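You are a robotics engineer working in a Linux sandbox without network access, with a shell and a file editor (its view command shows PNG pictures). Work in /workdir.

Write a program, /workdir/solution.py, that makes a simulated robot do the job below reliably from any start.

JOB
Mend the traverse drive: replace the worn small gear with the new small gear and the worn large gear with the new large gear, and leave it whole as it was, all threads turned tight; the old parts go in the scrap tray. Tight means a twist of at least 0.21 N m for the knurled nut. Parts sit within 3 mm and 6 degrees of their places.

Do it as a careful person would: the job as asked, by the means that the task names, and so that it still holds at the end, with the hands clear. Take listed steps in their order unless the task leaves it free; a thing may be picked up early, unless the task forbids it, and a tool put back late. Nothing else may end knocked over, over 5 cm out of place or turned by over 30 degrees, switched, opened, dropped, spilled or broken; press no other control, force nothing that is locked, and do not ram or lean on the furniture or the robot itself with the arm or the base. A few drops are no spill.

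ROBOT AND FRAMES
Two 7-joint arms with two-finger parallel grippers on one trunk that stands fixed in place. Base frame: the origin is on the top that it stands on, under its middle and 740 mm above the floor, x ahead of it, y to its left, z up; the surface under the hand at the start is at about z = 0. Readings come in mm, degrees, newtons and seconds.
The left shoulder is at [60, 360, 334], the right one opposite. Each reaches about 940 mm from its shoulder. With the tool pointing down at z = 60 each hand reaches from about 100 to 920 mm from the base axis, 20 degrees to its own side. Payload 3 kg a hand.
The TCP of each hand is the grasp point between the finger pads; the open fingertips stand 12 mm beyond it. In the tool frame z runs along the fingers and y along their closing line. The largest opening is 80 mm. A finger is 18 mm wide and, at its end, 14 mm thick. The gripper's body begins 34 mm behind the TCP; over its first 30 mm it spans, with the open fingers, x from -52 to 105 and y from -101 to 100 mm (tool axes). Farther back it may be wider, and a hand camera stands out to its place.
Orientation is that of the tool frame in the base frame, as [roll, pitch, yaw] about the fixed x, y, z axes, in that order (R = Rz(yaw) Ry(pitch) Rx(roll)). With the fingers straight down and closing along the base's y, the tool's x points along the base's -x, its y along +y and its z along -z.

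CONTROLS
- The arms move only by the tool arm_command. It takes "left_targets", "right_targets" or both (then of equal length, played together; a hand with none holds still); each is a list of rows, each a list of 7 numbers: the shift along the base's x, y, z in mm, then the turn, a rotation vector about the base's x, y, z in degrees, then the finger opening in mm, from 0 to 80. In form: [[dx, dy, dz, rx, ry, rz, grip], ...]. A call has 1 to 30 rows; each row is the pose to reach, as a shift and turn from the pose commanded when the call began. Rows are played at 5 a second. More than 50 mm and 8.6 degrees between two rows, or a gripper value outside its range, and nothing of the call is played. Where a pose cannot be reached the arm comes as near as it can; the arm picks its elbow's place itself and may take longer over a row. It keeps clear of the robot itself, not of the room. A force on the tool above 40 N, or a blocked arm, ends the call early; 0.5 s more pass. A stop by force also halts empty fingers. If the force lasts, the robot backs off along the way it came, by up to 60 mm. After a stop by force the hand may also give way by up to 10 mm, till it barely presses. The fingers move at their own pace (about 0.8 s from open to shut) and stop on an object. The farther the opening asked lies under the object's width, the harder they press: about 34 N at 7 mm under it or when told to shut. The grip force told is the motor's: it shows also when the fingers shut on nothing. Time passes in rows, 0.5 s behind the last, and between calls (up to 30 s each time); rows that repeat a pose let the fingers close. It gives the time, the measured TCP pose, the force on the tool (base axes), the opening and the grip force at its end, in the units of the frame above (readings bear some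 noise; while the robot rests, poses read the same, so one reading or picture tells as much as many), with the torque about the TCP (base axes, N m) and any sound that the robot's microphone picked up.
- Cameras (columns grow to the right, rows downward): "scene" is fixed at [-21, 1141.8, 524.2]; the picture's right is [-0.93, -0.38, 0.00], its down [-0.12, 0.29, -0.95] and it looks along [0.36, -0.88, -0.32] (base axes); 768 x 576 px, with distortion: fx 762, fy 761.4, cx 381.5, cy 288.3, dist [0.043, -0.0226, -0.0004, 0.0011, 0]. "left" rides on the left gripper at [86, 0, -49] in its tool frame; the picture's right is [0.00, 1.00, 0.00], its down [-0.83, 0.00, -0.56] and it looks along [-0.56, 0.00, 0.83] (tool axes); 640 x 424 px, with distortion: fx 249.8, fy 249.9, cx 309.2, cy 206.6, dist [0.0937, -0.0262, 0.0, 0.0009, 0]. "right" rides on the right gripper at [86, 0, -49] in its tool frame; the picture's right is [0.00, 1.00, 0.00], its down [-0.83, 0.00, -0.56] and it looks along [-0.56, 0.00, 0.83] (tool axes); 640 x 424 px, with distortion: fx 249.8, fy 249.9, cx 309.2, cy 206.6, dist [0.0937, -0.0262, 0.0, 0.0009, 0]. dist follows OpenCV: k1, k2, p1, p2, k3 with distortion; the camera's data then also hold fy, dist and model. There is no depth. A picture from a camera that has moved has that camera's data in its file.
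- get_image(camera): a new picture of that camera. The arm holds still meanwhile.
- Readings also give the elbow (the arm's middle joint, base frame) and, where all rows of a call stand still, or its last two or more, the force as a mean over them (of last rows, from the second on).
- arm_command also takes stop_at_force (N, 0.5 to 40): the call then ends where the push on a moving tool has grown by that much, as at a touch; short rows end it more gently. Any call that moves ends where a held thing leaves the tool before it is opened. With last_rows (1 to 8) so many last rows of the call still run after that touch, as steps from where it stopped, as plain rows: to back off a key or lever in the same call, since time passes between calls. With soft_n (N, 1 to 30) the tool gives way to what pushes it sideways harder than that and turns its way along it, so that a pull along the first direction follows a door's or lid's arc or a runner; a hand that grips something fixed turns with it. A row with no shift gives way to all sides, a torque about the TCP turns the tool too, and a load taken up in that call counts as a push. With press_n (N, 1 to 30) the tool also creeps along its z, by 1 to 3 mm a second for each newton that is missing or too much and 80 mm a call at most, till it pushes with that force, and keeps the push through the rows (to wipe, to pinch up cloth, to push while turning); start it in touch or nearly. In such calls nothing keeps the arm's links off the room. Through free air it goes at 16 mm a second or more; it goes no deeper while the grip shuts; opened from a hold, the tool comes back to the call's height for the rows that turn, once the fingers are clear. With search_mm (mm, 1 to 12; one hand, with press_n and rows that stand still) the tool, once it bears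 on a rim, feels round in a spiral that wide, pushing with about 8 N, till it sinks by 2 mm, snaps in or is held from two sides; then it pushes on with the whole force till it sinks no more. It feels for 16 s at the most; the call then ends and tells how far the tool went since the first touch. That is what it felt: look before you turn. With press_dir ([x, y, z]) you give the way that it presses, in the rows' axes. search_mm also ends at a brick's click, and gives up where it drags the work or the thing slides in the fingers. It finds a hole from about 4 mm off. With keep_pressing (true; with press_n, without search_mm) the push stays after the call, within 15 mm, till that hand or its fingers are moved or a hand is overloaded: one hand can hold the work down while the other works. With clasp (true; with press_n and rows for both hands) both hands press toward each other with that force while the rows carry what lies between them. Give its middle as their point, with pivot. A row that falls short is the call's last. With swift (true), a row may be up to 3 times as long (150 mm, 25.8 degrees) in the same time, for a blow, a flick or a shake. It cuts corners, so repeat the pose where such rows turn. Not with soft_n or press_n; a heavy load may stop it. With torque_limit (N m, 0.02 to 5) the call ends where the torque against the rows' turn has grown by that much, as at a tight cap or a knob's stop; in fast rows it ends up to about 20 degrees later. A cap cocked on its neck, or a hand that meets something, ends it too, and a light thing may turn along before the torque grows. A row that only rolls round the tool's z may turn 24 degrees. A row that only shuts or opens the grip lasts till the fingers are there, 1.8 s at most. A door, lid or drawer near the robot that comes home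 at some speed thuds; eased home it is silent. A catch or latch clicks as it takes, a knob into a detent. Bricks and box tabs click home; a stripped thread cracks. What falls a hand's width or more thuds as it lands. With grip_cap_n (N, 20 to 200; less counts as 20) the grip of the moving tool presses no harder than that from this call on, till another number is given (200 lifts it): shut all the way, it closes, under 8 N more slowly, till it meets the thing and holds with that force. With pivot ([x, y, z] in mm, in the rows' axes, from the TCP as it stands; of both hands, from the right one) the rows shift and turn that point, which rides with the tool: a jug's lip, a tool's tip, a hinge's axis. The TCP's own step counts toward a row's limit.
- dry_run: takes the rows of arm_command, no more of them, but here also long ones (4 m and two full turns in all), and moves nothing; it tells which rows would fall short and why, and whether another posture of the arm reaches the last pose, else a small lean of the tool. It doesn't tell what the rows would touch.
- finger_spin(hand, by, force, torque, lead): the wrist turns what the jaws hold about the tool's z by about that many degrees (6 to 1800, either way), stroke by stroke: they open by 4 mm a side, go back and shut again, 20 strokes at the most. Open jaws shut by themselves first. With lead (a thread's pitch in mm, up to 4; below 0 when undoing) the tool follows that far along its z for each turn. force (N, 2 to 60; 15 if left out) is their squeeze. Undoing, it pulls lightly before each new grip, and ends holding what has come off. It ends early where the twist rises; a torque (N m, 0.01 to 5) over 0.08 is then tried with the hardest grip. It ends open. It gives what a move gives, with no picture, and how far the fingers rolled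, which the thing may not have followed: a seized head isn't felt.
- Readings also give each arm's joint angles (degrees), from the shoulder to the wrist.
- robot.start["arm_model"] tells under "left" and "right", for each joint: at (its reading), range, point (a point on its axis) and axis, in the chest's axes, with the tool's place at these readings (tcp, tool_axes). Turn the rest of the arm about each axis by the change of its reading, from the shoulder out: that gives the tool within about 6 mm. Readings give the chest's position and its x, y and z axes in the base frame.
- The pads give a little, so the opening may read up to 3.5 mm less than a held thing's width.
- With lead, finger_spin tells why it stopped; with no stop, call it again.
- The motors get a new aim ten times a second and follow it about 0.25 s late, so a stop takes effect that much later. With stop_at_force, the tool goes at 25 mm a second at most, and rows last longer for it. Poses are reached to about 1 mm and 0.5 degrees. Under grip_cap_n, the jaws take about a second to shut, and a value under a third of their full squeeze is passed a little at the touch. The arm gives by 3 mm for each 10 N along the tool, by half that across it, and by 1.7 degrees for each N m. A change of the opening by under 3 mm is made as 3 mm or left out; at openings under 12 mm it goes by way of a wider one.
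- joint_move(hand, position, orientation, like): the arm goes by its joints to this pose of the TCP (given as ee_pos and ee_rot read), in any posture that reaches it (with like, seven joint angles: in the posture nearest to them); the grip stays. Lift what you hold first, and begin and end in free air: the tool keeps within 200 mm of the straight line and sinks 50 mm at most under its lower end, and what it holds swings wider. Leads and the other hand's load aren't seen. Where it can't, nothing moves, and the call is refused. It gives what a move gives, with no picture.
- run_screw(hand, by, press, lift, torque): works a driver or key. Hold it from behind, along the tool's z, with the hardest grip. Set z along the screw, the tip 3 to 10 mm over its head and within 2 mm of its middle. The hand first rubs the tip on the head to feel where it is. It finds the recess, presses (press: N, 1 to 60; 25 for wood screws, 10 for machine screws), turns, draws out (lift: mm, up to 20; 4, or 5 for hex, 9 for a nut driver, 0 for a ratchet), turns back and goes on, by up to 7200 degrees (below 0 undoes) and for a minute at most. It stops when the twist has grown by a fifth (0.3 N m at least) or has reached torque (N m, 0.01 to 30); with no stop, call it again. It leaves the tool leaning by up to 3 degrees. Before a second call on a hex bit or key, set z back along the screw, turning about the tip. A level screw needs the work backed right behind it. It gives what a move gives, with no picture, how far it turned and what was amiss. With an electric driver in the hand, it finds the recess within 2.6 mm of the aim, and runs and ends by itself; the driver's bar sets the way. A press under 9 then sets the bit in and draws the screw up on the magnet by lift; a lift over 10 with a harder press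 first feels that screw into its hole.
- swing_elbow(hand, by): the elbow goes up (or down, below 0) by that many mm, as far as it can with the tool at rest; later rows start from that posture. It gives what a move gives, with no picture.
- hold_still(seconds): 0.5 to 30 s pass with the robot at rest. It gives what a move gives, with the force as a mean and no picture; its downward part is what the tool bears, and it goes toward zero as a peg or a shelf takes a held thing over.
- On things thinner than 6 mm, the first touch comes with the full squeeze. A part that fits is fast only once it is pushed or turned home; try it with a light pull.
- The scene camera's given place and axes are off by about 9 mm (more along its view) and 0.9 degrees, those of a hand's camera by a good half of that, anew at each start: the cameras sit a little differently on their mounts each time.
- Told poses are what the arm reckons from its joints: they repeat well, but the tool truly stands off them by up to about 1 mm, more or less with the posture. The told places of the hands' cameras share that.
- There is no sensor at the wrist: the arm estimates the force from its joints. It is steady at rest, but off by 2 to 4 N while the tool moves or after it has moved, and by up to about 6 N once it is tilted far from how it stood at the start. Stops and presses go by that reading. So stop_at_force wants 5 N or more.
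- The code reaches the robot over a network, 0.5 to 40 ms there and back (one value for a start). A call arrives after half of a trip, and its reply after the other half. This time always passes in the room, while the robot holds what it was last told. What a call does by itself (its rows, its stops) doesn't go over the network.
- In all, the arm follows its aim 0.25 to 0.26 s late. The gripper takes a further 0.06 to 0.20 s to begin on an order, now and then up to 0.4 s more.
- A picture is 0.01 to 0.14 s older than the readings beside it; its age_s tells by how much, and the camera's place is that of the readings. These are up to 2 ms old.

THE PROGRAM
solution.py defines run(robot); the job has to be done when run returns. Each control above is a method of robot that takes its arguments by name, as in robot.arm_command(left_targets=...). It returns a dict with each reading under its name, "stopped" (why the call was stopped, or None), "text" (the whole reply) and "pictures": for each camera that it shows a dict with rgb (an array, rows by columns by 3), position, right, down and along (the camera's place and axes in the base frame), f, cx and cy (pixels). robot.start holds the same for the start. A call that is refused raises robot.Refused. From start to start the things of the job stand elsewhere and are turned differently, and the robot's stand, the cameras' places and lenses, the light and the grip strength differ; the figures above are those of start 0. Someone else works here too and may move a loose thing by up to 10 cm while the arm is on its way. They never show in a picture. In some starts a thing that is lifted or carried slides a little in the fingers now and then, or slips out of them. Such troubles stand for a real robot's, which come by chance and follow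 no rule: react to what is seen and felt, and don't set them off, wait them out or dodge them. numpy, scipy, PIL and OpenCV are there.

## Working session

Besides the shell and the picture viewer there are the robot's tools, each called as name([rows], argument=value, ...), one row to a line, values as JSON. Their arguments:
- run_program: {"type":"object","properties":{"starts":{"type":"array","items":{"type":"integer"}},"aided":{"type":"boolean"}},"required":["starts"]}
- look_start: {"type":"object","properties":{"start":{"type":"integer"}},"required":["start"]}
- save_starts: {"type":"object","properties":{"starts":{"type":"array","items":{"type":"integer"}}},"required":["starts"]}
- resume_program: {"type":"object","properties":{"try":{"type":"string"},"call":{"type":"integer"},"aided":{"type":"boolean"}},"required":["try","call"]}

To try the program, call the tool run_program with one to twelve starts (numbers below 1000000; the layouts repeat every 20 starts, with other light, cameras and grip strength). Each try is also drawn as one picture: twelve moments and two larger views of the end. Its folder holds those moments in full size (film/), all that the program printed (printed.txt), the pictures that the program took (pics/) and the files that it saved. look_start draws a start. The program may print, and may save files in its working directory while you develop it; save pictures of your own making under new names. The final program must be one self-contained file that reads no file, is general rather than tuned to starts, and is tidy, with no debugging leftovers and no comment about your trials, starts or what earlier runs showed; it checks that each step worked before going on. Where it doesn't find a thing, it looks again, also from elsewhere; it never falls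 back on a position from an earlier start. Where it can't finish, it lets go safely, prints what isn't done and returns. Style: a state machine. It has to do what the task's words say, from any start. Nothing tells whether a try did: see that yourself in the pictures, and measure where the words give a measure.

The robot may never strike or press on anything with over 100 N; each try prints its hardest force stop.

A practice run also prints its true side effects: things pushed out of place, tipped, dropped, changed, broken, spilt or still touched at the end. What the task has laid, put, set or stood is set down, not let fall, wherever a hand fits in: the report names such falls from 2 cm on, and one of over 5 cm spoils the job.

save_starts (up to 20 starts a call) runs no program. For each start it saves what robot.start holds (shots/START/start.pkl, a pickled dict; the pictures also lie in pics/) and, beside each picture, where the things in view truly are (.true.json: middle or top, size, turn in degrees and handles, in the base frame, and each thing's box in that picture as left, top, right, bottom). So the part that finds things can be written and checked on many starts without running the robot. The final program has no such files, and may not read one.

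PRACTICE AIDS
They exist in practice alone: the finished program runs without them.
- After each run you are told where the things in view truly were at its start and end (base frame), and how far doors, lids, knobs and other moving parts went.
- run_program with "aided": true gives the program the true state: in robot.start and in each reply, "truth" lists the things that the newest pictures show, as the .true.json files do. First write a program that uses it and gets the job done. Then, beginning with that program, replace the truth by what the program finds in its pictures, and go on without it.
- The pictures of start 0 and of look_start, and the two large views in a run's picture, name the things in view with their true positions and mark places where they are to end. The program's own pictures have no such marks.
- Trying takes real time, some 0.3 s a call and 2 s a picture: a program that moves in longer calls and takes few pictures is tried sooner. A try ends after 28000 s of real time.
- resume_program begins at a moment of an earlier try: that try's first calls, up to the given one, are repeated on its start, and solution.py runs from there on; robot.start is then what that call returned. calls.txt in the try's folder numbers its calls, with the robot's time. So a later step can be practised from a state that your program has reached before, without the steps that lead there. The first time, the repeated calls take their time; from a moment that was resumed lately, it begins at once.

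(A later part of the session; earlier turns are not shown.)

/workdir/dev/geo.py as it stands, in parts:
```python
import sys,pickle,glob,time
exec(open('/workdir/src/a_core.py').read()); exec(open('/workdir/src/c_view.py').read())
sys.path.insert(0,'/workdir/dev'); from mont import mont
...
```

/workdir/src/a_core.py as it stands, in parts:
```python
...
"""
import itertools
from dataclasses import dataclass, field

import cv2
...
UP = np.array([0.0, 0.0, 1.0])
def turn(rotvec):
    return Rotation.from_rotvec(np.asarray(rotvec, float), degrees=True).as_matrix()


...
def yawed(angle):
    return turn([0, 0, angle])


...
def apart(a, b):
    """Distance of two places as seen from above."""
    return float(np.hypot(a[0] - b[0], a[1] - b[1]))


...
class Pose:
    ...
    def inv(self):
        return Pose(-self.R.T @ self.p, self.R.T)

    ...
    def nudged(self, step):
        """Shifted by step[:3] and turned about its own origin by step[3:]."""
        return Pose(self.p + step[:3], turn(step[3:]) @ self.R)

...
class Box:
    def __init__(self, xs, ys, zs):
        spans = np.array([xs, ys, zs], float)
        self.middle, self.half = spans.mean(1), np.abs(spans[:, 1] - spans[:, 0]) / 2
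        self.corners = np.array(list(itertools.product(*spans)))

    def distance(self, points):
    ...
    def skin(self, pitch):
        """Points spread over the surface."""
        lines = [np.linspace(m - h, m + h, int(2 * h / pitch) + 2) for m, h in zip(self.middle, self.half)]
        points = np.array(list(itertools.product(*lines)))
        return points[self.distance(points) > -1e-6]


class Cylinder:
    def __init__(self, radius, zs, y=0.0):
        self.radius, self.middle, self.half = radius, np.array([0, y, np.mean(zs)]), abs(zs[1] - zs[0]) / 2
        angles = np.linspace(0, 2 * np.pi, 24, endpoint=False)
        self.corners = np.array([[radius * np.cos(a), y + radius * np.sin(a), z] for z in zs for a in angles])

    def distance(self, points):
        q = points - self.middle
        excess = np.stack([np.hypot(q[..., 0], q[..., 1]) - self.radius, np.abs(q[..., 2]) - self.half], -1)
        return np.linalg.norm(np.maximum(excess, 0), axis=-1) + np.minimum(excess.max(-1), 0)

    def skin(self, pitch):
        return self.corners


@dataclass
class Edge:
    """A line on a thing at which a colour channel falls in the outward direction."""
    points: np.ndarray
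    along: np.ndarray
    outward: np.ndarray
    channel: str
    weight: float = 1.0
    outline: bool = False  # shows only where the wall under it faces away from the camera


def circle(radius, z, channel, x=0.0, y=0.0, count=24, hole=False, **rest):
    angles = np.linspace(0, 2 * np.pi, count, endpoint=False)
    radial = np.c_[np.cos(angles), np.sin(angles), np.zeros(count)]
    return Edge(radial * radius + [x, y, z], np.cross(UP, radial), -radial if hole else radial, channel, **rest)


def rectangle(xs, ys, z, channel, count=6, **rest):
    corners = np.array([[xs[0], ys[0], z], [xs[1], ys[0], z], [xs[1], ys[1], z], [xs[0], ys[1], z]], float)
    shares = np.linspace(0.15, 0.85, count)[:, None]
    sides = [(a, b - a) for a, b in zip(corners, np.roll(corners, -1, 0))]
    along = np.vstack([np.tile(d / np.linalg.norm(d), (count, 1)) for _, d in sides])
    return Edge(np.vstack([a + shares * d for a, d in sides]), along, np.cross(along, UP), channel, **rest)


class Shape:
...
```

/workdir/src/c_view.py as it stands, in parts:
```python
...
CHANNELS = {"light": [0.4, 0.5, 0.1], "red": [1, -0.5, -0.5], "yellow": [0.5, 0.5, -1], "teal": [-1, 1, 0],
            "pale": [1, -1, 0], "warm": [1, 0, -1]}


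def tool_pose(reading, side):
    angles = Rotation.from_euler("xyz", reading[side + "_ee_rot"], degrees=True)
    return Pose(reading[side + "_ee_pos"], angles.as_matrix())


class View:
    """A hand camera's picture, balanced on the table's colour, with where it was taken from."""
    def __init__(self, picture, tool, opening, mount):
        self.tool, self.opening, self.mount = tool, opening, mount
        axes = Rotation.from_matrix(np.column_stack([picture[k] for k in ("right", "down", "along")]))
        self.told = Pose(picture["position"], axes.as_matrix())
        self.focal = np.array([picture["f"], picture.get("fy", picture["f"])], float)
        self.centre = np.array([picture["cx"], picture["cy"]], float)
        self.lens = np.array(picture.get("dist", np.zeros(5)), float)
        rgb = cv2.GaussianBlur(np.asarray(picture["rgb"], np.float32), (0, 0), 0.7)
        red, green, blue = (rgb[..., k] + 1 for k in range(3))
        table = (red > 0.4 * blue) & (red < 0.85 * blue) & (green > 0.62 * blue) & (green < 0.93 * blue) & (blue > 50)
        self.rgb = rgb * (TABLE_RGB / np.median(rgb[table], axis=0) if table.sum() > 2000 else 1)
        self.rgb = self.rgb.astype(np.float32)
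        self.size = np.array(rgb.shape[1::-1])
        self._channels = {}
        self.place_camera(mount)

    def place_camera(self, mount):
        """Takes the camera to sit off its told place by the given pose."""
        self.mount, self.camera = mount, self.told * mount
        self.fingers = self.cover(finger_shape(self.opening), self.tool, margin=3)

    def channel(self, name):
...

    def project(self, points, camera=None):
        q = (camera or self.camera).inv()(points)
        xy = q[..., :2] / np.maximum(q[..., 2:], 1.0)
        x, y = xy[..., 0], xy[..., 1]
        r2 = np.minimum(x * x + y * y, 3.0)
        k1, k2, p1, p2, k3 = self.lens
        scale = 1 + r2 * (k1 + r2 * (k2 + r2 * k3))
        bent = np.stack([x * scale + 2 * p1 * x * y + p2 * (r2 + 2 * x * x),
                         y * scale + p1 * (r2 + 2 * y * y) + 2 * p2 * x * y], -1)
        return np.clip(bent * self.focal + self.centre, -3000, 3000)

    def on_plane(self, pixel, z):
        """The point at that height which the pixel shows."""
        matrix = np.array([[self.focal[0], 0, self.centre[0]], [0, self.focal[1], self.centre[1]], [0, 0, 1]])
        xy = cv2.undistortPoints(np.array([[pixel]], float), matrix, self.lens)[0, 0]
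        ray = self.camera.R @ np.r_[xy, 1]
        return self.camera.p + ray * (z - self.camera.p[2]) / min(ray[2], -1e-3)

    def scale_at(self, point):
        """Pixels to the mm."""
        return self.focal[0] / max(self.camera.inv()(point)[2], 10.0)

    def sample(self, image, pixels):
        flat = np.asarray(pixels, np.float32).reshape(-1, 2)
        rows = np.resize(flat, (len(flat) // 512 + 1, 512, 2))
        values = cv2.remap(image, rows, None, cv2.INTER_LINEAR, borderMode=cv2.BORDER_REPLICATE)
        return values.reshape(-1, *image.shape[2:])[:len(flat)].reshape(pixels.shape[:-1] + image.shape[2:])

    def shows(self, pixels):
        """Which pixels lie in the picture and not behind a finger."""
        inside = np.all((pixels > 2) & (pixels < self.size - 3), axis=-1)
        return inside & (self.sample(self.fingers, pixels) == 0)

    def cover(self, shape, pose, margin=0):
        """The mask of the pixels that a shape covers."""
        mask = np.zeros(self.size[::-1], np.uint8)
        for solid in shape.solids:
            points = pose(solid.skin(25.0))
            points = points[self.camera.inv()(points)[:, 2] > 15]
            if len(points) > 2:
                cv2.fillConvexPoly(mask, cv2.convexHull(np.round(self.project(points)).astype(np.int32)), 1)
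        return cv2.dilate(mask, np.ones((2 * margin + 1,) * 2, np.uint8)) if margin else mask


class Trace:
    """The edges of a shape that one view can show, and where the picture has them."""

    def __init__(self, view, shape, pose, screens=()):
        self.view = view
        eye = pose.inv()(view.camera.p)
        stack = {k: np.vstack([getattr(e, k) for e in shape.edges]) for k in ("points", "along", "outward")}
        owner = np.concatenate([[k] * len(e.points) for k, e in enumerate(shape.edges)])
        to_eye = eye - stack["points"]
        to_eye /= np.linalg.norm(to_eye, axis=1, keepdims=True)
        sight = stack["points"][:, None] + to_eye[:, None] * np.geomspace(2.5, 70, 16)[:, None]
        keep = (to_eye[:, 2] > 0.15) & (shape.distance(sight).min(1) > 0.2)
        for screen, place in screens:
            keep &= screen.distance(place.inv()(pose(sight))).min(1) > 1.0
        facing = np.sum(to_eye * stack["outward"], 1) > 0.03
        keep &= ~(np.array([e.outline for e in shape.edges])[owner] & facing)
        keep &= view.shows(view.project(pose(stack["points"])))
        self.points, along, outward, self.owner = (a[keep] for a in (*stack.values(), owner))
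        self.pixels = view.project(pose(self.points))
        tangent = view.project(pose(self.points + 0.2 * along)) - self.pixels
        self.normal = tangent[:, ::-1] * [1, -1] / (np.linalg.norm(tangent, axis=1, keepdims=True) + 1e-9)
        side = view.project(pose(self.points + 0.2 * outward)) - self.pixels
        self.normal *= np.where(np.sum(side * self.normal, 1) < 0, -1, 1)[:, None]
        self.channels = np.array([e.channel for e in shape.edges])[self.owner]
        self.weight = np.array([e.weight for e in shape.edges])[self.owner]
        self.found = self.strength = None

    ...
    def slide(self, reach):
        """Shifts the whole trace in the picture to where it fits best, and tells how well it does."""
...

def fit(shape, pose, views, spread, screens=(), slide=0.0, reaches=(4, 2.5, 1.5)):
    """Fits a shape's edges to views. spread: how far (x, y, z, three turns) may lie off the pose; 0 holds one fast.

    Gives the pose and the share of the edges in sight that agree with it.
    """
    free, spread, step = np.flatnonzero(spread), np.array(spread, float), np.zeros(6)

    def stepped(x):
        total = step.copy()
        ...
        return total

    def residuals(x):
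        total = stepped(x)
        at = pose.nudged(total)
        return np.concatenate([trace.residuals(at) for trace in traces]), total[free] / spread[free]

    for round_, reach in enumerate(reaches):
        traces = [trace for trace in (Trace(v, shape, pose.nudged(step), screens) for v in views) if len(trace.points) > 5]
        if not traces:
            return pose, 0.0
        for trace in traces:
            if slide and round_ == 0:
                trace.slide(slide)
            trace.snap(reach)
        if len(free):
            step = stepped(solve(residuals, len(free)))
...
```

View /workdir/pics/m.png

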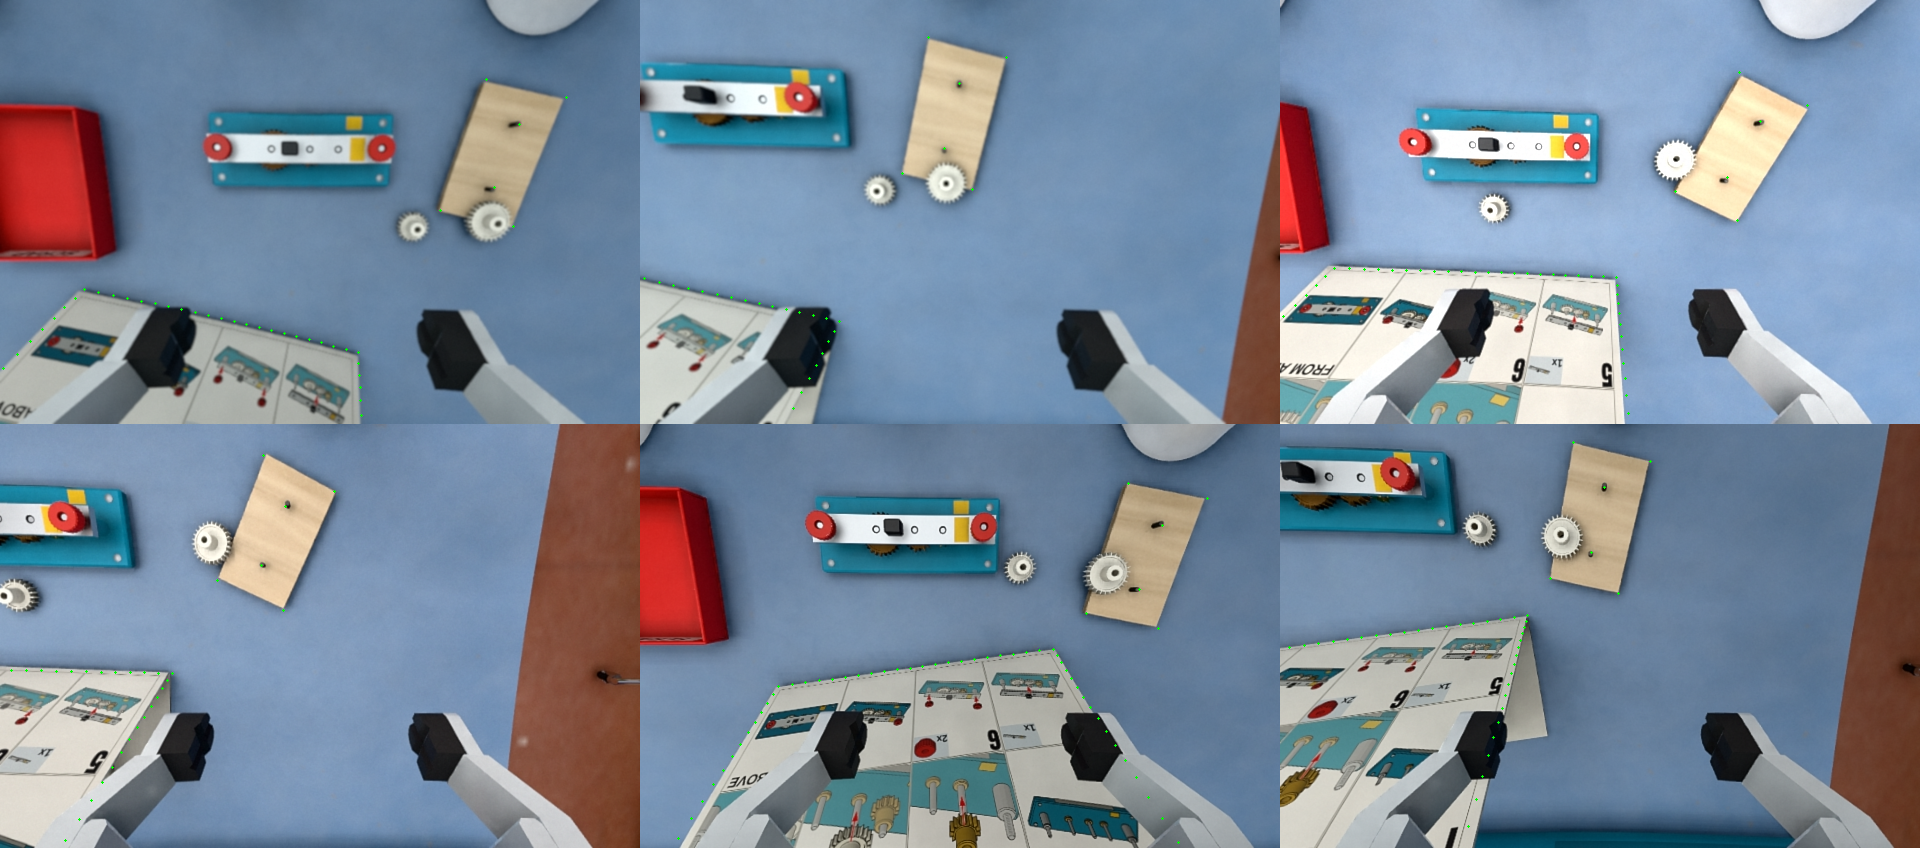

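```bash
cd /workdir && git init -q 2>/dev/null; mkdir -p old && cp src/* old/ && rm src/c_view.py && python - <<'E'
s=open('/workdir/old/a_core.py').read()
s=s[:s.index('class Cylinder:')]
s=s.replace('from dataclasses import dataclass, field\n','from dataclasses import dataclass, replace\nfrom enum import Enum, auto\n').replace('import itertools\n','import copy\nimport itertools\n')
s+='''class Cylinder:
    def __init__(self, radius, zs, x=0.0, y=0.0):
        self.radius, self.middle, self.half = radius, np.array([x, y, np.mean(zs)]), abs(zs[1] - zs[0]) / 2

    def distance(self, points):
        q = points - self.middle
        across, along = np.hypot(q[..., 0], q[..., 1]) - self.radius, np.abs(q[..., 2]) - self.half
        return np.hypot(np.maximum(across, 0), np.maximum(along, 0)) + np.minimum(np.maximum(across, along), 0)

    def skin(self, pitch):
        angles = np.linspace(0, 2 * np.pi, int(2 * np.pi * self.radius / pitch) + 8, endpoint=False)
        heights = np.linspace(-self.half, self.half, int(2 * self.half / pitch) + 2)
        return self.middle + [[self.radius * np.cos(a), self.radius * np.sin(a), z] for z in heights for a in angles]


class Placed:
    """A solid at a pose."""

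    def __init__(self, solid, pose):
        self.solid, self.pose, self.back = solid, pose, pose.inv()

    def distance(self, points):
        return self.solid.distance(self.back(points))

    def skin(self, pitch):
        return self.pose(self.solid.skin(pitch))


@dataclass
class Edge:
    """A line on a thing at which a colour channel falls in the outward direction."""
    points: np.ndarray
    along: np.ndarray
    outward: np.ndarray
    channel: str
    weight: float = 1.0
    outline: bool = False  # shows only where the wall under it faces away from the camera

    def placed(self, pose):
        return replace(self, points=pose(self.points), along=self.along @ pose.R.T, outward=self.outward @ pose.R.T)


def circle(radius, z, channel, x=0.0, y=0.0, count=24, hole=False, **rest):
    angles = np.linspace(0, 2 * np.pi, count, endpoint=False)
    radial = np.c_[np.cos(angles), np.sin(angles), np.zeros(count)]
    return Edge(radial * radius + [x, y, z], np.cross(UP, radial), -radial if hole else radial, channel, **rest)


def rectangle(xs, ys, z, channel, count=6, **rest):
    corners = np.array([[xs[0], ys[0], z], [xs[1], ys[0], z], [xs[1], ys[1], z], [xs[0], ys[1], z]], float)
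    shares = np.linspace(0.15, 0.85, count)[:, None]
    sides = [(a, b - a) for a, b in zip(corners, np.roll(corners, -1, 0))]
    along = np.vstack([np.tile(d / np.linalg.norm(d), (count, 1)) for _, d in sides])
    return Edge(np.vstack([a + shares * d for a, d in sides]), along, np.cross(along, UP), channel, **rest)


@dataclass
class Patch:
    """Points on a thing that have a colour, or (with a weight below 0) points beside it that don't."""
    points: np.ndarray
    colour: str
    weight: float = 1.0

    def placed(self, pose):
        return replace(self, points=pose(self.points))


def ring(radius, z, x=0.0, y=0.0, count=12):
    return circle(radius, z, "", x, y, count).points


def frame(xs, ys, z, count=7):
    return rectangle(xs, ys, z, "", count).points


class Shape:
    """What a thing looks like and the room it takes, in its own frame."""

    def __init__(self, solids, edges=(), patches=()):
        self.solids, self.edges, self.patches = list(solids), list(edges), list(patches)
        self._skins = {}

    def distance(self, points):
        return np.min([solid.distance(points) for solid in self.solids], axis=0)

    def skins(self, pitch):
        """Points spread over the surface of each solid."""
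        if pitch not in self._skins:
            self._skins[pitch] = [solid.skin(pitch) for solid in self.solids]
        return self._skins[pitch]

    def skin(self, pitch):
        return np.vstack(self.skins(pitch))

    def joined(self, others):
        """This shape with others, each given with its pose."""
        whole = Shape(self.solids, self.edges, self.patches)
        for shape, pose in others:
            whole.solids += [Placed(solid, pose) for solid in shape.solids]
            whole.edges += [edge.placed(pose) for edge in shape.edges]
            whole.patches += [patch.placed(pose) for patch in shape.patches]
        return whole


'''
s=s.replace('''        self.corners = np.array(list(itertools.product(*spans)))
''','').replace('''        """Points spread over the surface."""
        lines''','''        lines''')
open('/workdir/src/a_core.py','w').write(s)

v=open('/workdir/old/c_view.py').read()
v=v.replace('''            "pale": [1, -1, 0], "warm": [1, 0, -1]}
''','''            "grey": [1, -1, 0]}
COLOURS = {  # spans of red over blue and of red over green, and the least brightness
    "table": ((0.36, 0.77), (0.55, 0.89), 30), "white": ((0.8, 1.09), (0.86, 1.05), 70),
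    "wood": ((1.12, 1.6), (1.0, 1.25), 70), "teal": ((0.0, 0.35), (0.0, 0.48), 30),
    "red": ((2.2, 999), (2.1, 999), 25), "yellow": ((2.2, 999), (0.9, 1.32), 60),
    "brown": ((2.0, 999), (1.1, 2.0), 25)}
''')
v=v.replace('''        self._channels = {}
''','''        self._channels, self._masks = {}, {}
''')
v=v.replace('''        self.fingers = self.cover(finger_shape(self.opening), self.tool, margin=3)
''','''        self.hidden = self.cover(finger_shape(self.opening), self.tool, margin=3)

    def without(self, things, margin=3):
        """This view with some things blanked out, each given as shape and pose."""
        view = copy.copy(self)
        for shape, pose in things:
            view.hidden = view.hidden | self.cover(shape, pose, margin)
        return view
''')
v=v.replace('''    def project(self''','''    def mask(self, colour):
        if colour not in self._masks:
            over_blue, over_green, least = COLOURS[colour]
            red, green, blue = (self.rgb[..., k] + 2 for k in range(3))
            self._masks[colour] = ((over_blue[0] * blue < red) & (red < over_blue[1] * blue)
                                   & (over_green[0] * green < red) & (red < over_green[1] * green)
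                                   & (self.rgb.max(-1) > least)).astype(np.float32)
        return self._masks[colour]

    def project(self''')
v=v.replace('self.sample(self.fingers, pixels)','self.sample(self.hidden, pixels)').replace('not behind a finger','are not hidden')
v=v.replace('''        for solid in shape.solids:
            points = pose(solid.skin(25.0))
''','''        for skin in shape.skins(25.0):
            points = pose(skin)
''')
v=v.replace('def __init__(self, view, shape, pose, screens=()):','def __init__(self, view, shape, pose):')
v=v.replace('''        for screen, place in screens:
            keep &= screen.distance(place.inv()(pose(sight))).min(1) > 1.0
''','')
v=v.replace('spread, screens=(), slide','spread, slide').replace('pose.nudged(step), screens)','pose.nudged(step))')
open('/workdir/src/b_view.py','w').write(v.lstrip('\n'))
E
cat > src/c_parts.py <<'E'
# ---------------------------------------------------------------- the things
# The drive's frame lies on the table under its middle, with y toward the pinion's end.

STUD_Y, SMALL_Y, LARGE_Y, PINION_Y = 94.0, 11.7, -34.5, 46.0
GEAR_Z, BRIDGE_Z, NUT_Z = 18.0, 44.0, 51.0  # where the undersides rest
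SHAFT_TOP, STUD_TOP, THREAD_PITCH = 52.0, 66.0, 1.25

PLATE = Shape(
    [Box((-48, 48), (-122, 122), (0, 13.5)), Cylinder(16, (18, 28), y=PINION_Y), Cylinder(8, (28, 42), y=PINION_Y)]
    + [Cylinder(4, (14, SHAFT_TOP - 2), y=y) for y in (SMALL_Y, LARGE_Y, PINION_Y)]
    + [solid for y in (STUD_Y, -STUD_Y) for solid in (Cylinder(11, (14, 44), y=y), Cylinder(4, (44, STUD_TOP), y=y))],
    [circle(5, 14.5, "grey", x, y, count=12) for x in (-36, 36) for y in (-107.9, 107.9)]
    + [rectangle((-44, -28), (59.9, 79.9), 14.5, "yellow"),
       rectangle((-47.8, 47.8), (-121.7, 121.7), 11, "teal", count=10, weight=0.3, outline=True)],
    [Patch(np.array([[x, y, 14] for x in (-43, 43) for y in range(-96, 49, 16)], float), "teal"),
     Patch(ring(4, 14, -36, 70, 4), "yellow"), Patch(frame((-58, 58), (-132, 132), 7), "teal", -0.5)])

TRAY = Shape(
    [Box((s * 87, s * 95), (-75, 75), (0, 35)) for s in (-1, 1)]
    + [Box((-95, 95), (s * 67, s * 75), (0, 35)) for s in (-1, 1)],
    patches=[Patch(frame((-92, 92), (-72, 72), 35), "red"), Patch(frame((-92, 92), (-72, 72), 2), "red"),
             Patch(frame((-101, 101), (-81, 81), 35), "red", -0.5), Patch(frame((-101, 101), (-81, 81), 0), "red", -0.5)])
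TRAY_FLOOR = 4.0

BOARD = Shape(
    [Box((-85, 85), (-50, 50), (0, 12)), Cylinder(3.5, (12, 24), x=-40), Cylinder(3.5, (12, 24), x=40)],
    patches=[Patch(frame((-82, 82), (-47, 47), 12), "wood"), Patch(frame((-88, 88), (-53, 53), 12), "wood", -0.5)])

LEAFLET_LEAN = Pose(R=turn([0, 27, 0]))  # its frame lies at the middle of its foot, with x behind it
LEAFLET = Shape(
    [Placed(Box((0, 6), (-210, 210), (0, 300)), LEAFLET_LEAN), Box((0, 193), (-210, 210), (0, 4)),
     Box((135, 193), (-210, 210), (0, 265))],
    patches=[Patch(LEAFLET_LEAN([[0, y, 9] for y in range(-200, 201, 25)]
                                + [[0, y, z] for y in (-202, 202) for z in range(30, 151, 20)]), "white"),
             Patch(np.array([[-9, y, 0] for y in range(-200, 201, 25)], float), "white", -1),
             Patch(LEAFLET_LEAN([[0, y, z] for y in (-220, 220) for z in range(10, 131, 20)]), "white", -1)])


@dataclass
class Kind:
    """A sort of part. Its frame lies at the middle of its underside."""
    shape: Shape
    colour: str
    radius: float  # of the coloured disc by which it is spotted
    grip: tuple  # where the TCP goes
    width: float  # between the jaws
    is_round: bool = True


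def gear_kind(root, colour, channel):
    solids = [Cylinder(root - 0.5, (0, 9.7)), Cylinder(root + 4, (0, 7)), Cylinder(9.3, (9.7, 23))]
    edges = [circle(4.25, 23.3, channel, count=16, hole=True, weight=2), circle(9.75, 23.3, channel),
             circle(root, 10, channel, count=48)]
    return Kind(Shape(solids, edges, [Patch(ring(root - 3.5, 10), colour), Patch(ring(7, 23.3, count=6), colour)]),
                colour, root + 1, (0, 0, 24), 19.0)


NEW_SMALL, NEW_LARGE = (gear_kind(root, "white", "light") for root in (17.7, 23.6))
WORN_SMALL, WORN_LARGE = (gear_kind(root, "brown", "yellow") for root in (17.7, 23.6))

NUT = Kind(
    Shape([Cylinder(14.5, (5, 15)), Cylinder(9, (0, 5))],
          [circle(14.9, 15.4, "red", count=32, outline=True), circle(4.7, 16, "red", count=16, hole=True)],
          [Patch(ring(10, 16), "red")]),
    "red", 15.0, (0, 0, 15), 29.0)

KNOB_Y = -11.5
BRIDGE = Kind(
    Shape([Box((-16, 16), (-110, 110), (0, 6.8)), Box((-9, 9), (KNOB_Y - 10, KNOB_Y + 10), (7, 26))],
          [circle(4.6, 7.35, "light", y=y, count=12, hole=True) for y in (SMALL_Y, LARGE_Y, PINION_Y, STUD_Y, -STUD_Y)]
          + [rectangle((-13.9, 13.9), (60.3, 77.9), 7.35, "yellow"),
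             rectangle((-16.2, 16.2), (-110, 110), 7.35, "light", count=10, weight=0.5)],
          [Patch(ring(6, 7, y=69, count=8), "yellow"), Patch(frame((-12, 12), (-106, 106), 7), "table", -0.5),
           Patch(frame((-22, 22), (-116, 116), 3), "table", 0.25)]),
    "yellow", 9.0, (0, KNOB_Y, 22), 20.0, is_round=False)


def finger_shape(opening):
    """The two fingers, in the tool's frame."""
    inner = opening / 2
    return Shape([Box((-half, half), (s * (inner + near), s * (inner + far)), zs) for s in (-1, 1)
                  for half, near, far, zs in ((9, -1, 14, (-10, 12)), (10, 7, 20, (-24, -8)), (11, 10, 27, (-45, -22)))])


GRIPPER_BODY = Shape([Box((-56, 109), (-105, 105), (-125, -31)), Cylinder(75, (-330, -125))])


E
cat > src/d_find.py <<'E'
# ---------------------------------------------------------------- finding things


def match(shape, views, guess, reach, yaws):
    """Lays a shape's colour patches over views, near a guessed pose. Gives the best pose and a score up to 1."""
    centre, yaws, best = guess.p, guess.yaw + np.array(yaws, float), -1.0
    yaw_step = yaws[1] - yaws[0] if len(yaws) > 1 else 0.0
    count = int(np.clip(reach / 4, 4, 12))
    for _ in range(3):
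        steps = np.linspace(-reach, reach, 2 * count + 1)
        places = centre + np.array([[x, y, 0] for x in steps for y in steps])
        turns = np.array([yawed(yaw) for yaw in yaws])
        scores, seen = np.zeros((2, len(yaws), len(places)))
        for patch in shape.patches:
            points = np.einsum("tij,pj->tpi", turns, patch.points)[:, None] + places[:, None]
            for view in views:
                pixels = view.project(points)
                shown = view.shows(pixels)
                scores += patch.weight * np.sum(shown * (2 * view.sample(view.mask(patch.colour), pixels) - 1), -1)
                seen += abs(patch.weight) * shown.sum(-1)
        scores /= seen + 0.15 * sum(abs(patch.weight) * len(patch.points) for patch in shape.patches)
        k, j = np.unravel_index(scores.argmax(), scores.shape)
        centre, yaw, best = places[j], yaws[k], float(scores.max())
        reach, count, yaw_step = 1.4 * reach / count, 4, yaw_step / 3
        yaws = yaw + yaw_step * np.arange(-3, 4)
    return Pose(centre, yawed(yaw)), best


def blobs(view, colour, z, areas):
    """The middles of the blobs of a colour whose area at that height lies in a span."""
    mask = cv2.morphologyEx(view.mask(colour).astype(np.uint8), cv2.MORPH_OPEN, np.ones((3, 3), np.uint8))
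    mask = cv2.morphologyEx(mask & (view.hidden == 0), cv2.MORPH_CLOSE, np.ones((9, 9), np.uint8))
    _, _, stats, middles = cv2.connectedComponentsWithStats(mask)
    for area, middle in zip(stats[1:, cv2.CC_STAT_AREA], middles[1:]):
        point = view.on_plane(middle, z)
        if areas[0] < area / view.scale_at(point) ** 2 < areas[1] and on_bench(point):
            yield point


def on_bench(point):
    return -20 < point[0] < 780 and abs(point[1]) < 640


def locate(shape, views, colour, z, areas, reach, yaws, least=0.4):
    """The pose of a large thing that stands on the table, or None."""
    seeds = []
    for point in (point for view in views for point in blobs(view, colour, z, areas)):
        if all(apart(point, seed) > reach / 2 for seed in seeds):
            seeds.append(point)
    found = [match(shape, views, Pose([*seed[:2], 0]), reach, yaws) for seed in seeds]
    pose, score = max(found, key=lambda entry: entry[1], default=(None, 0))
    return pose if score > least else None


def coloured_share(shape, pose, view):
    """The share of a shape's patches in sight that have their colour."""
    hits = []
    for patch in (patch for patch in shape.patches if patch.weight > 0.5):
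        pixels = view.project(pose(patch.points))
        hits += list(view.sample(view.mask(patch.colour), pixels)[view.shows(pixels)])
    return float(np.mean(hits)) if len(hits) > 2 else 0.0


def discs(view, kind):
    """The pixels at the middle of the patches that have about a part's colour and size."""
    mask = view.mask(kind.colour).astype(np.uint8) & (view.hidden == 0)
    outlines, _ = cv2.findContours(cv2.morphologyEx(mask, cv2.MORPH_CLOSE, np.ones((3, 3), np.uint8)),
                                   cv2.RETR_EXTERNAL, cv2.CHAIN_APPROX_SIMPLE)
    depth = cv2.distanceTransform(cv2.drawContours(mask, outlines, -1, 1, cv2.FILLED), cv2.DIST_L2, 5)
    for _ in range(12):
        row, column = np.unravel_index(depth.argmax(), depth.shape)
        pixels = float(depth[row, column])
        if pixels < 3:
            return
        cv2.circle(depth, (int(column), int(row)), int(1.7 * pixels) + 1, 0, cv2.FILLED)
        point = view.on_plane((column, row), 12)
        if 0.5 < pixels / view.scale_at(point) / kind.radius < 1.7 and on_bench(point):
            yield column, row


LEANS = [np.eye(3)] + [yawed(way) @ turn([0, tilt, 0]) @ yawed(-way)
                       for tilt, ways in ((15, 6), (28, 10)) for way in np.arange(ways) * 360 / ways]


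def sightings(kind, view):
    """The poses at which a view seems to show a loose part, each with its share of agreeing edges."""
    found = []
    for pixel in discs(view, kind):
        if kind.is_round:
            seeds = [Pose(view.on_plane(pixel, z + 11) - 11 * lean[:, 2], lean)
                     for z, leans in ((0, LEANS[:1]), (13, LEANS[:1]), (9, LEANS[1:])) for lean in leans]
            seeds = sorted(seeds, key=lambda seed: -Trace(view, kind.shape, seed).slide(6))[:3]
        else:
            mark = view.on_plane(pixel, 7) * [1, 1, 0]
            ways = [Pose(mark - yawed(yaw) @ [0, 69, 0], yawed(yaw)) for yaw in range(0, 360, 20)]
            seeds = [max((match(kind.shape, [view], way, 14, (-7, 0, 7)) for way in ways), key=lambda m: m[1])[0]]
        fits = [fit(kind.shape, seed, [view], (15, 15, 6, 10, 10, 0 if kind.is_round else 5), slide=6) for seed in seeds]
        pose, support = max(fits, key=lambda entry: entry[1] - entry[0].tilt / 400)
        found.append((pose, support * min(1.0, coloured_share(kind.shape, pose, view) / 0.6)))
    return sorted(found, key=lambda entry: -entry[1])


E
cat > dev/lib.py <<'E'
import sys,pickle,glob,time
for _f in sorted(glob.glob('/workdir/src/*.py')): exec(compile(open(_f).read(),_f,'exec'))
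sys.path.insert(0,'/workdir/dev'); from mont import mont
def load(f,mount=None):
    v=pickle.load(open(f,'rb')); h=v['hand']
    if mount is None: mount=Pose(*v['mount']) if 'mount' in v else Pose()
    V=View(v['pic'],tool_pose(v,h),v[h+'_grip_width'],mount); V.raw=v['pic']['rgb']; V.hand=h; V.truth=v.get('truth'); V.rec=v; return V
def draw(V,items,sc=2,mask=False):
    im=cv2.resize(V.raw[...,::-1].copy(),None,fx=sc,fy=sc,interpolation=cv2.INTER_CUBIC)
    for shape,pose in items:
        P=Trace(V,shape,pose).pixels if shape.edges else V.project(pose(np.vstack([p.points for p in shape.patches])))
        for p in P: cv2.circle(im,tuple(np.round((p+.5)*sc-.5).astype(int)),1,(0,255,0),-1)
    if mask:
        cs,_=cv2.findContours(cv2.resize(V.hidden,None,fx=sc,fy=sc),cv2.RETR_LIST,cv2.CHAIN_APPROX_SIMPLE); cv2.drawContours(im,cs,-1,(255,0,255),1)
    return im
def P(p): return None if p is None else f"({p.p[0]:.1f},{p.p[1]:.1f},{p.p[2]:.1f} y{p.yaw:.1f} t{p.tilt:.1f})"
E
cat > dev/t4.py <<'E'
exec(open('/workdir/dev/lib.py').read())
_,M=pickle.load(open('/workdir/dev/g.pkl','rb'))
DRIVE=PLATE.joined([(BRIDGE.shape,Pose([0,0,44])),(NUT.shape,Pose([0,94,51])),(NUT.shape,Pose([0,-94,51]))])
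for s in(20,21,22,23,25,27,28,31):
    T=pickle.load(open(f'/workdir/runs/013_start{s}/truth.pkl','rb'))
    vs=[load(f'/workdir/runs/013_start{s}/v_{n}.pkl',Pose(*M[(s,n[1].lower())])) for n in('sL1','sL2','sR1')]
    tp=lambda n:Pose(np.r_[T[n]['centre'][:2],0],yawed(T[n]['yaw']+90))
    t0=time.time(); out=[s]
    L=locate(LEAFLET,vs,'white',30,(8000,3e5),220,range(-45,46,6)); t1=time.time()
    clean=[v.without([(LEAFLET,L)]) for v in vs]
    D=locate(PLATE,clean,'teal',14,(3000,30000),45,range(0,360,10)); t2=time.time()
    R=locate(TRAY,clean,'red',20,(8000,60000),50,range(0,180,10)); B=locate(BOARD,clean,'wood',12,(6000,25000),40,range(0,180,10)); t3=time.time()
    for n,p,q in(('L',L,tp('leaflet')*Pose([-96.5,0,0])),('D',D,tp('shaft bridge')),('T',R,tp('scrap tray')),('B',B,tp('spares board'))):
        out.append(f"{n}{(p.p-q.p)[:2].round(1)} {(p.yaw-q.yaw+90)%180-90:.1f}" if p else n+' none')
    print(*out,np.diff([t0,t1,t2,t3]).round(1))
    clean=[v.without([(DRIVE,D)]) for v in clean]
    for n,k in(('small',NEW_SMALL),('large',NEW_LARGE)):
        t0=time.time(); f=sorted([e for v in clean for e in sightings(k,v)],key=lambda e:-e[1])
        print('   ',n,T[n+' gear']['centre'],T[n+' gear']['tilt'],[(P(p),round(float(q),2)) for p,q in f[:4]],round(time.time()-t0,1))
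E
python dev/t4.py
```

```text
20 L[-1.7  0.1] 0.7 D[1.  3.1] 0.0 T[-1.5 -0.5] 0.0 B[ 0.6 -1.2] -0.3 [0.4 1.  0.5]
    small [376.0, 230.0, 12.0] 0 [('(374.9,232.9,13.3 y-0.0 t0.4)', 1.0), ('(374.1,224.2,9.8 y-0.0 t1.3)', 0.98), ('(372.6,220.0,9.4 y0.2 t1.2)', 0.97), ('(122.2,-377.0,9.6 y1.5 t19.6)', 0.48)] 0.4
    large [364.0, 324.0, 24.0] 0 [('(369.0,218.1,10.0 y-0.7 t13.9)', 0.73), ('(378.3,220.3,6.2 y1.7 t25.6)', 0.65), ('(369.0,229.7,7.7 y2.2 t16.6)', 0.53), ('(138.7,-343.8,10.5 y-1.9 t45.2)', 0.53)] 0.4
21 L[3.9 1.7] -0.7 D[-0.   3.4] 0.0 T[2.8 0.6] 0.0 B[-0.6 -3. ] -0.9 [0.2 1.2 0.5]
    small [342.0, 283.0, 12.0] 0 [('(341.0,279.2,3.1 y0.0 t0.7)', 0.98), ('(122.2,185.4,7.7 y-2.0 t20.6)', 0.67), ('(418.4,364.3,11.5 y5.1 t33.1)', 0.0), ('(145.0,203.7,11.1 y-0.4 t25.9)', 0.0)] 0.3
    large [126.0, 193.0, 12.0] 0 [('(128.2,191.0,4.6 y-0.0 t0.3)', 0.97), ('(349.5,280.7,3.8 y-0.8 t20.1)', 0.65), ('(414.2,367.3,10.6 y-1.8 t30.1)', 0.01), ('(393.9,414.3,14.1 y-1.2 t23.1)', 0.0)] 0.4
22 L[-1.3 -1.9] -0.7 D[-2.4  2.1] 0.0 T[-0.9 -0.3] 0.0 B[ 1.7 -0.4] -1.7 [0.2 1.  0.9]
    small [357.0, -59.0, 12.0] 0 [('(349.4,-48.9,11.0 y0.0 t0.6)', 1.0), ('(356.7,-64.6,10.4 y-0.0 t2.7)', 1.0), ('(353.3,-58.0,4.7 y0.0 t1.1)', 0.85), ('(279.3,194.9,10.9 y2.4 t16.3)', 0.6)] 0.5
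    large [284.0, 199.0, 18.0] 14 [('(287.3,195.9,10.4 y-0.8 t13.4)', 0.97), ('(282.7,204.4,12.8 y-0.7 t12.8)', 0.94), ('(286.6,198.8,15.3 y-0.7 t12.4)', 0.78), ('(360.5,-49.3,5.4 y-2.2 t29.3)', 0.66)] 0.7
23 L[0.7 2.1] -1.3 D[0.7 5.2] 1.1 T[-1.2  0.1] 0.0 B[ 0.  -1.1] -0.3 [0.2 1.3 0.8]
    small [125.0, 217.0, 12.0] 0 [('(127.0,217.1,1.3 y-0.0 t0.2)', 0.99), ('(266.1,260.8,7.6 y-0.7 t24.5)', 0.7), ('(252.3,271.0,12.9 y0.7 t25.9)', 0.7), ('(139.7,-342.7,10.0 y0.2 t44.6)', 0.46)] 0.4
    large [255.0, 260.0, 12.0] 0 [('(257.1,259.4,1.3 y-0.0 t1.2)', 1.0), ('(257.0,261.4,4.4 y0.0 t0.3)', 0.98), ('(129.4,209.7,6.5 y0.9 t13.4)', 0.59), ('(138.7,-343.6,10.5 y-1.0 t46.0)', 0.51)] 0.4
25 L[0.9 3.1] -1.0 D[ 1.9 -1.3] 0.0 T[-1.   0.4] 0.0 B[-0.9 -2.2] -0.2 [0.3 1.  0.8]
    small [261.0, 174.0, 12.0] 0 [('(107.5,-293.6,9.4 y-1.1 t18.8)', 1.0), ('(267.0,170.3,2.9 y-0.0 t0.3)', 0.98), ('(260.5,172.4,2.8 y0.0 t0.3)', 0.96), ('(263.0,177.2,8.7 y-0.0 t1.2)', 0.96)] 0.4
    large [272.0, 287.0, 24.0] 0 [('(270.8,284.7,13.6 y-0.0 t0.4)', 1.0), ('(252.8,166.0,5.1 y-4.9 t29.7)', 0.75), ('(259.3,165.5,6.0 y-1.0 t15.5)', 0.65), ('(267.5,181.5,-6.4 y-0.1 t6.0)', 0.65)] 0.6
27 L[0.1 1.3] 0.0 D[1.5 2.1] 0.0 T[-0.5  0.4] -1.1 B[-0. -3.] 0.7 [0.4 1.3 0.7]
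    small [238.0, 268.0, 21.0] 27 [('(243.4,271.3,10.4 y-4.9 t25.6)', 0.98), ('(241.2,269.3,11.5 y-5.2 t26.7)', 0.94), ('(373.8,298.2,0.3 y0.1 t4.2)', 0.67), ('(370.0,290.2,6.5 y-0.5 t13.5)', 0.64)] 0.4
    large [369.0, 294.0, 23.0] 25 [('(365.2,296.8,11.1 y1.2 t23.2)', 1.0), ('(366.9,296.8,13.6 y0.8 t22.8)', 0.95), ('(242.6,268.5,3.0 y-4.1 t26.0)', 0.75), ('(229.1,269.7,5.3 y1.3 t20.1)', 0.66)] 0.5
28 L[1.7 4.3] -1.3 D[0.3 2. ] 1.1 T[-0.3  8.1] 0.0 B[0.5 0.5] -0.6 [0.2 1.4 0.5]
    small [141.0, 177.0, 12.0] 0 [('(151.1,184.1,9.6 y-1.4 t13.1)', 1.0), ('(143.5,178.0,-0.4 y-0.0 t2.4)', 1.0), ('(143.0,175.4,4.1 y-0.0 t0.3)', 0.95), ('(255.0,229.0,10.7 y1.8 t27.9)', 0.57)] 0.4
    large [266.0, 225.0, 24.0] 0 [('(134.8,179.6,0.3 y-0.3 t9.4)', 1.0), ('(148.6,190.6,10.8 y-3.3 t24.0)', 0.93), ('(265.8,225.0,12.3 y-0.0 t1.2)', 0.88), ('(146.5,169.8,7.2 y0.7 t13.6)', 0.55)] 0.6
31 L[  66.9 -194.7] 0.7 D[ 0.3 -2.9] -1.1 T[-0.1 -0.6] 0.0 B[-1.2 -1.8] 0.8 [0.3 1.3 0.8]
    small [220.0, 345.0, 24.0] 0 [('(218.8,342.0,13.8 y-0.0 t0.6)', 0.97), ('(221.8,343.5,9.5 y-0.0 t8.2)', 0.89), ('(421.7,210.1,0.6 y-0.0 t2.5)', 0.71), ('(410.1,214.0,10.1 y3.9 t23.8)', 0.69)] 1.3
    large [421.0, 210.0, 12.0] 0 [('(416.4,206.5,9.3 y-0.0 t0.8)', 0.99), ('(419.7,201.0,7.6 y-0.0 t0.6)', 0.97), ('(419.4,211.2,6.9 y0.0 t0.8)', 0.92), ('(206.4,340.7,5.2 y0.7 t26.4)', 0.68)] 1.9
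```

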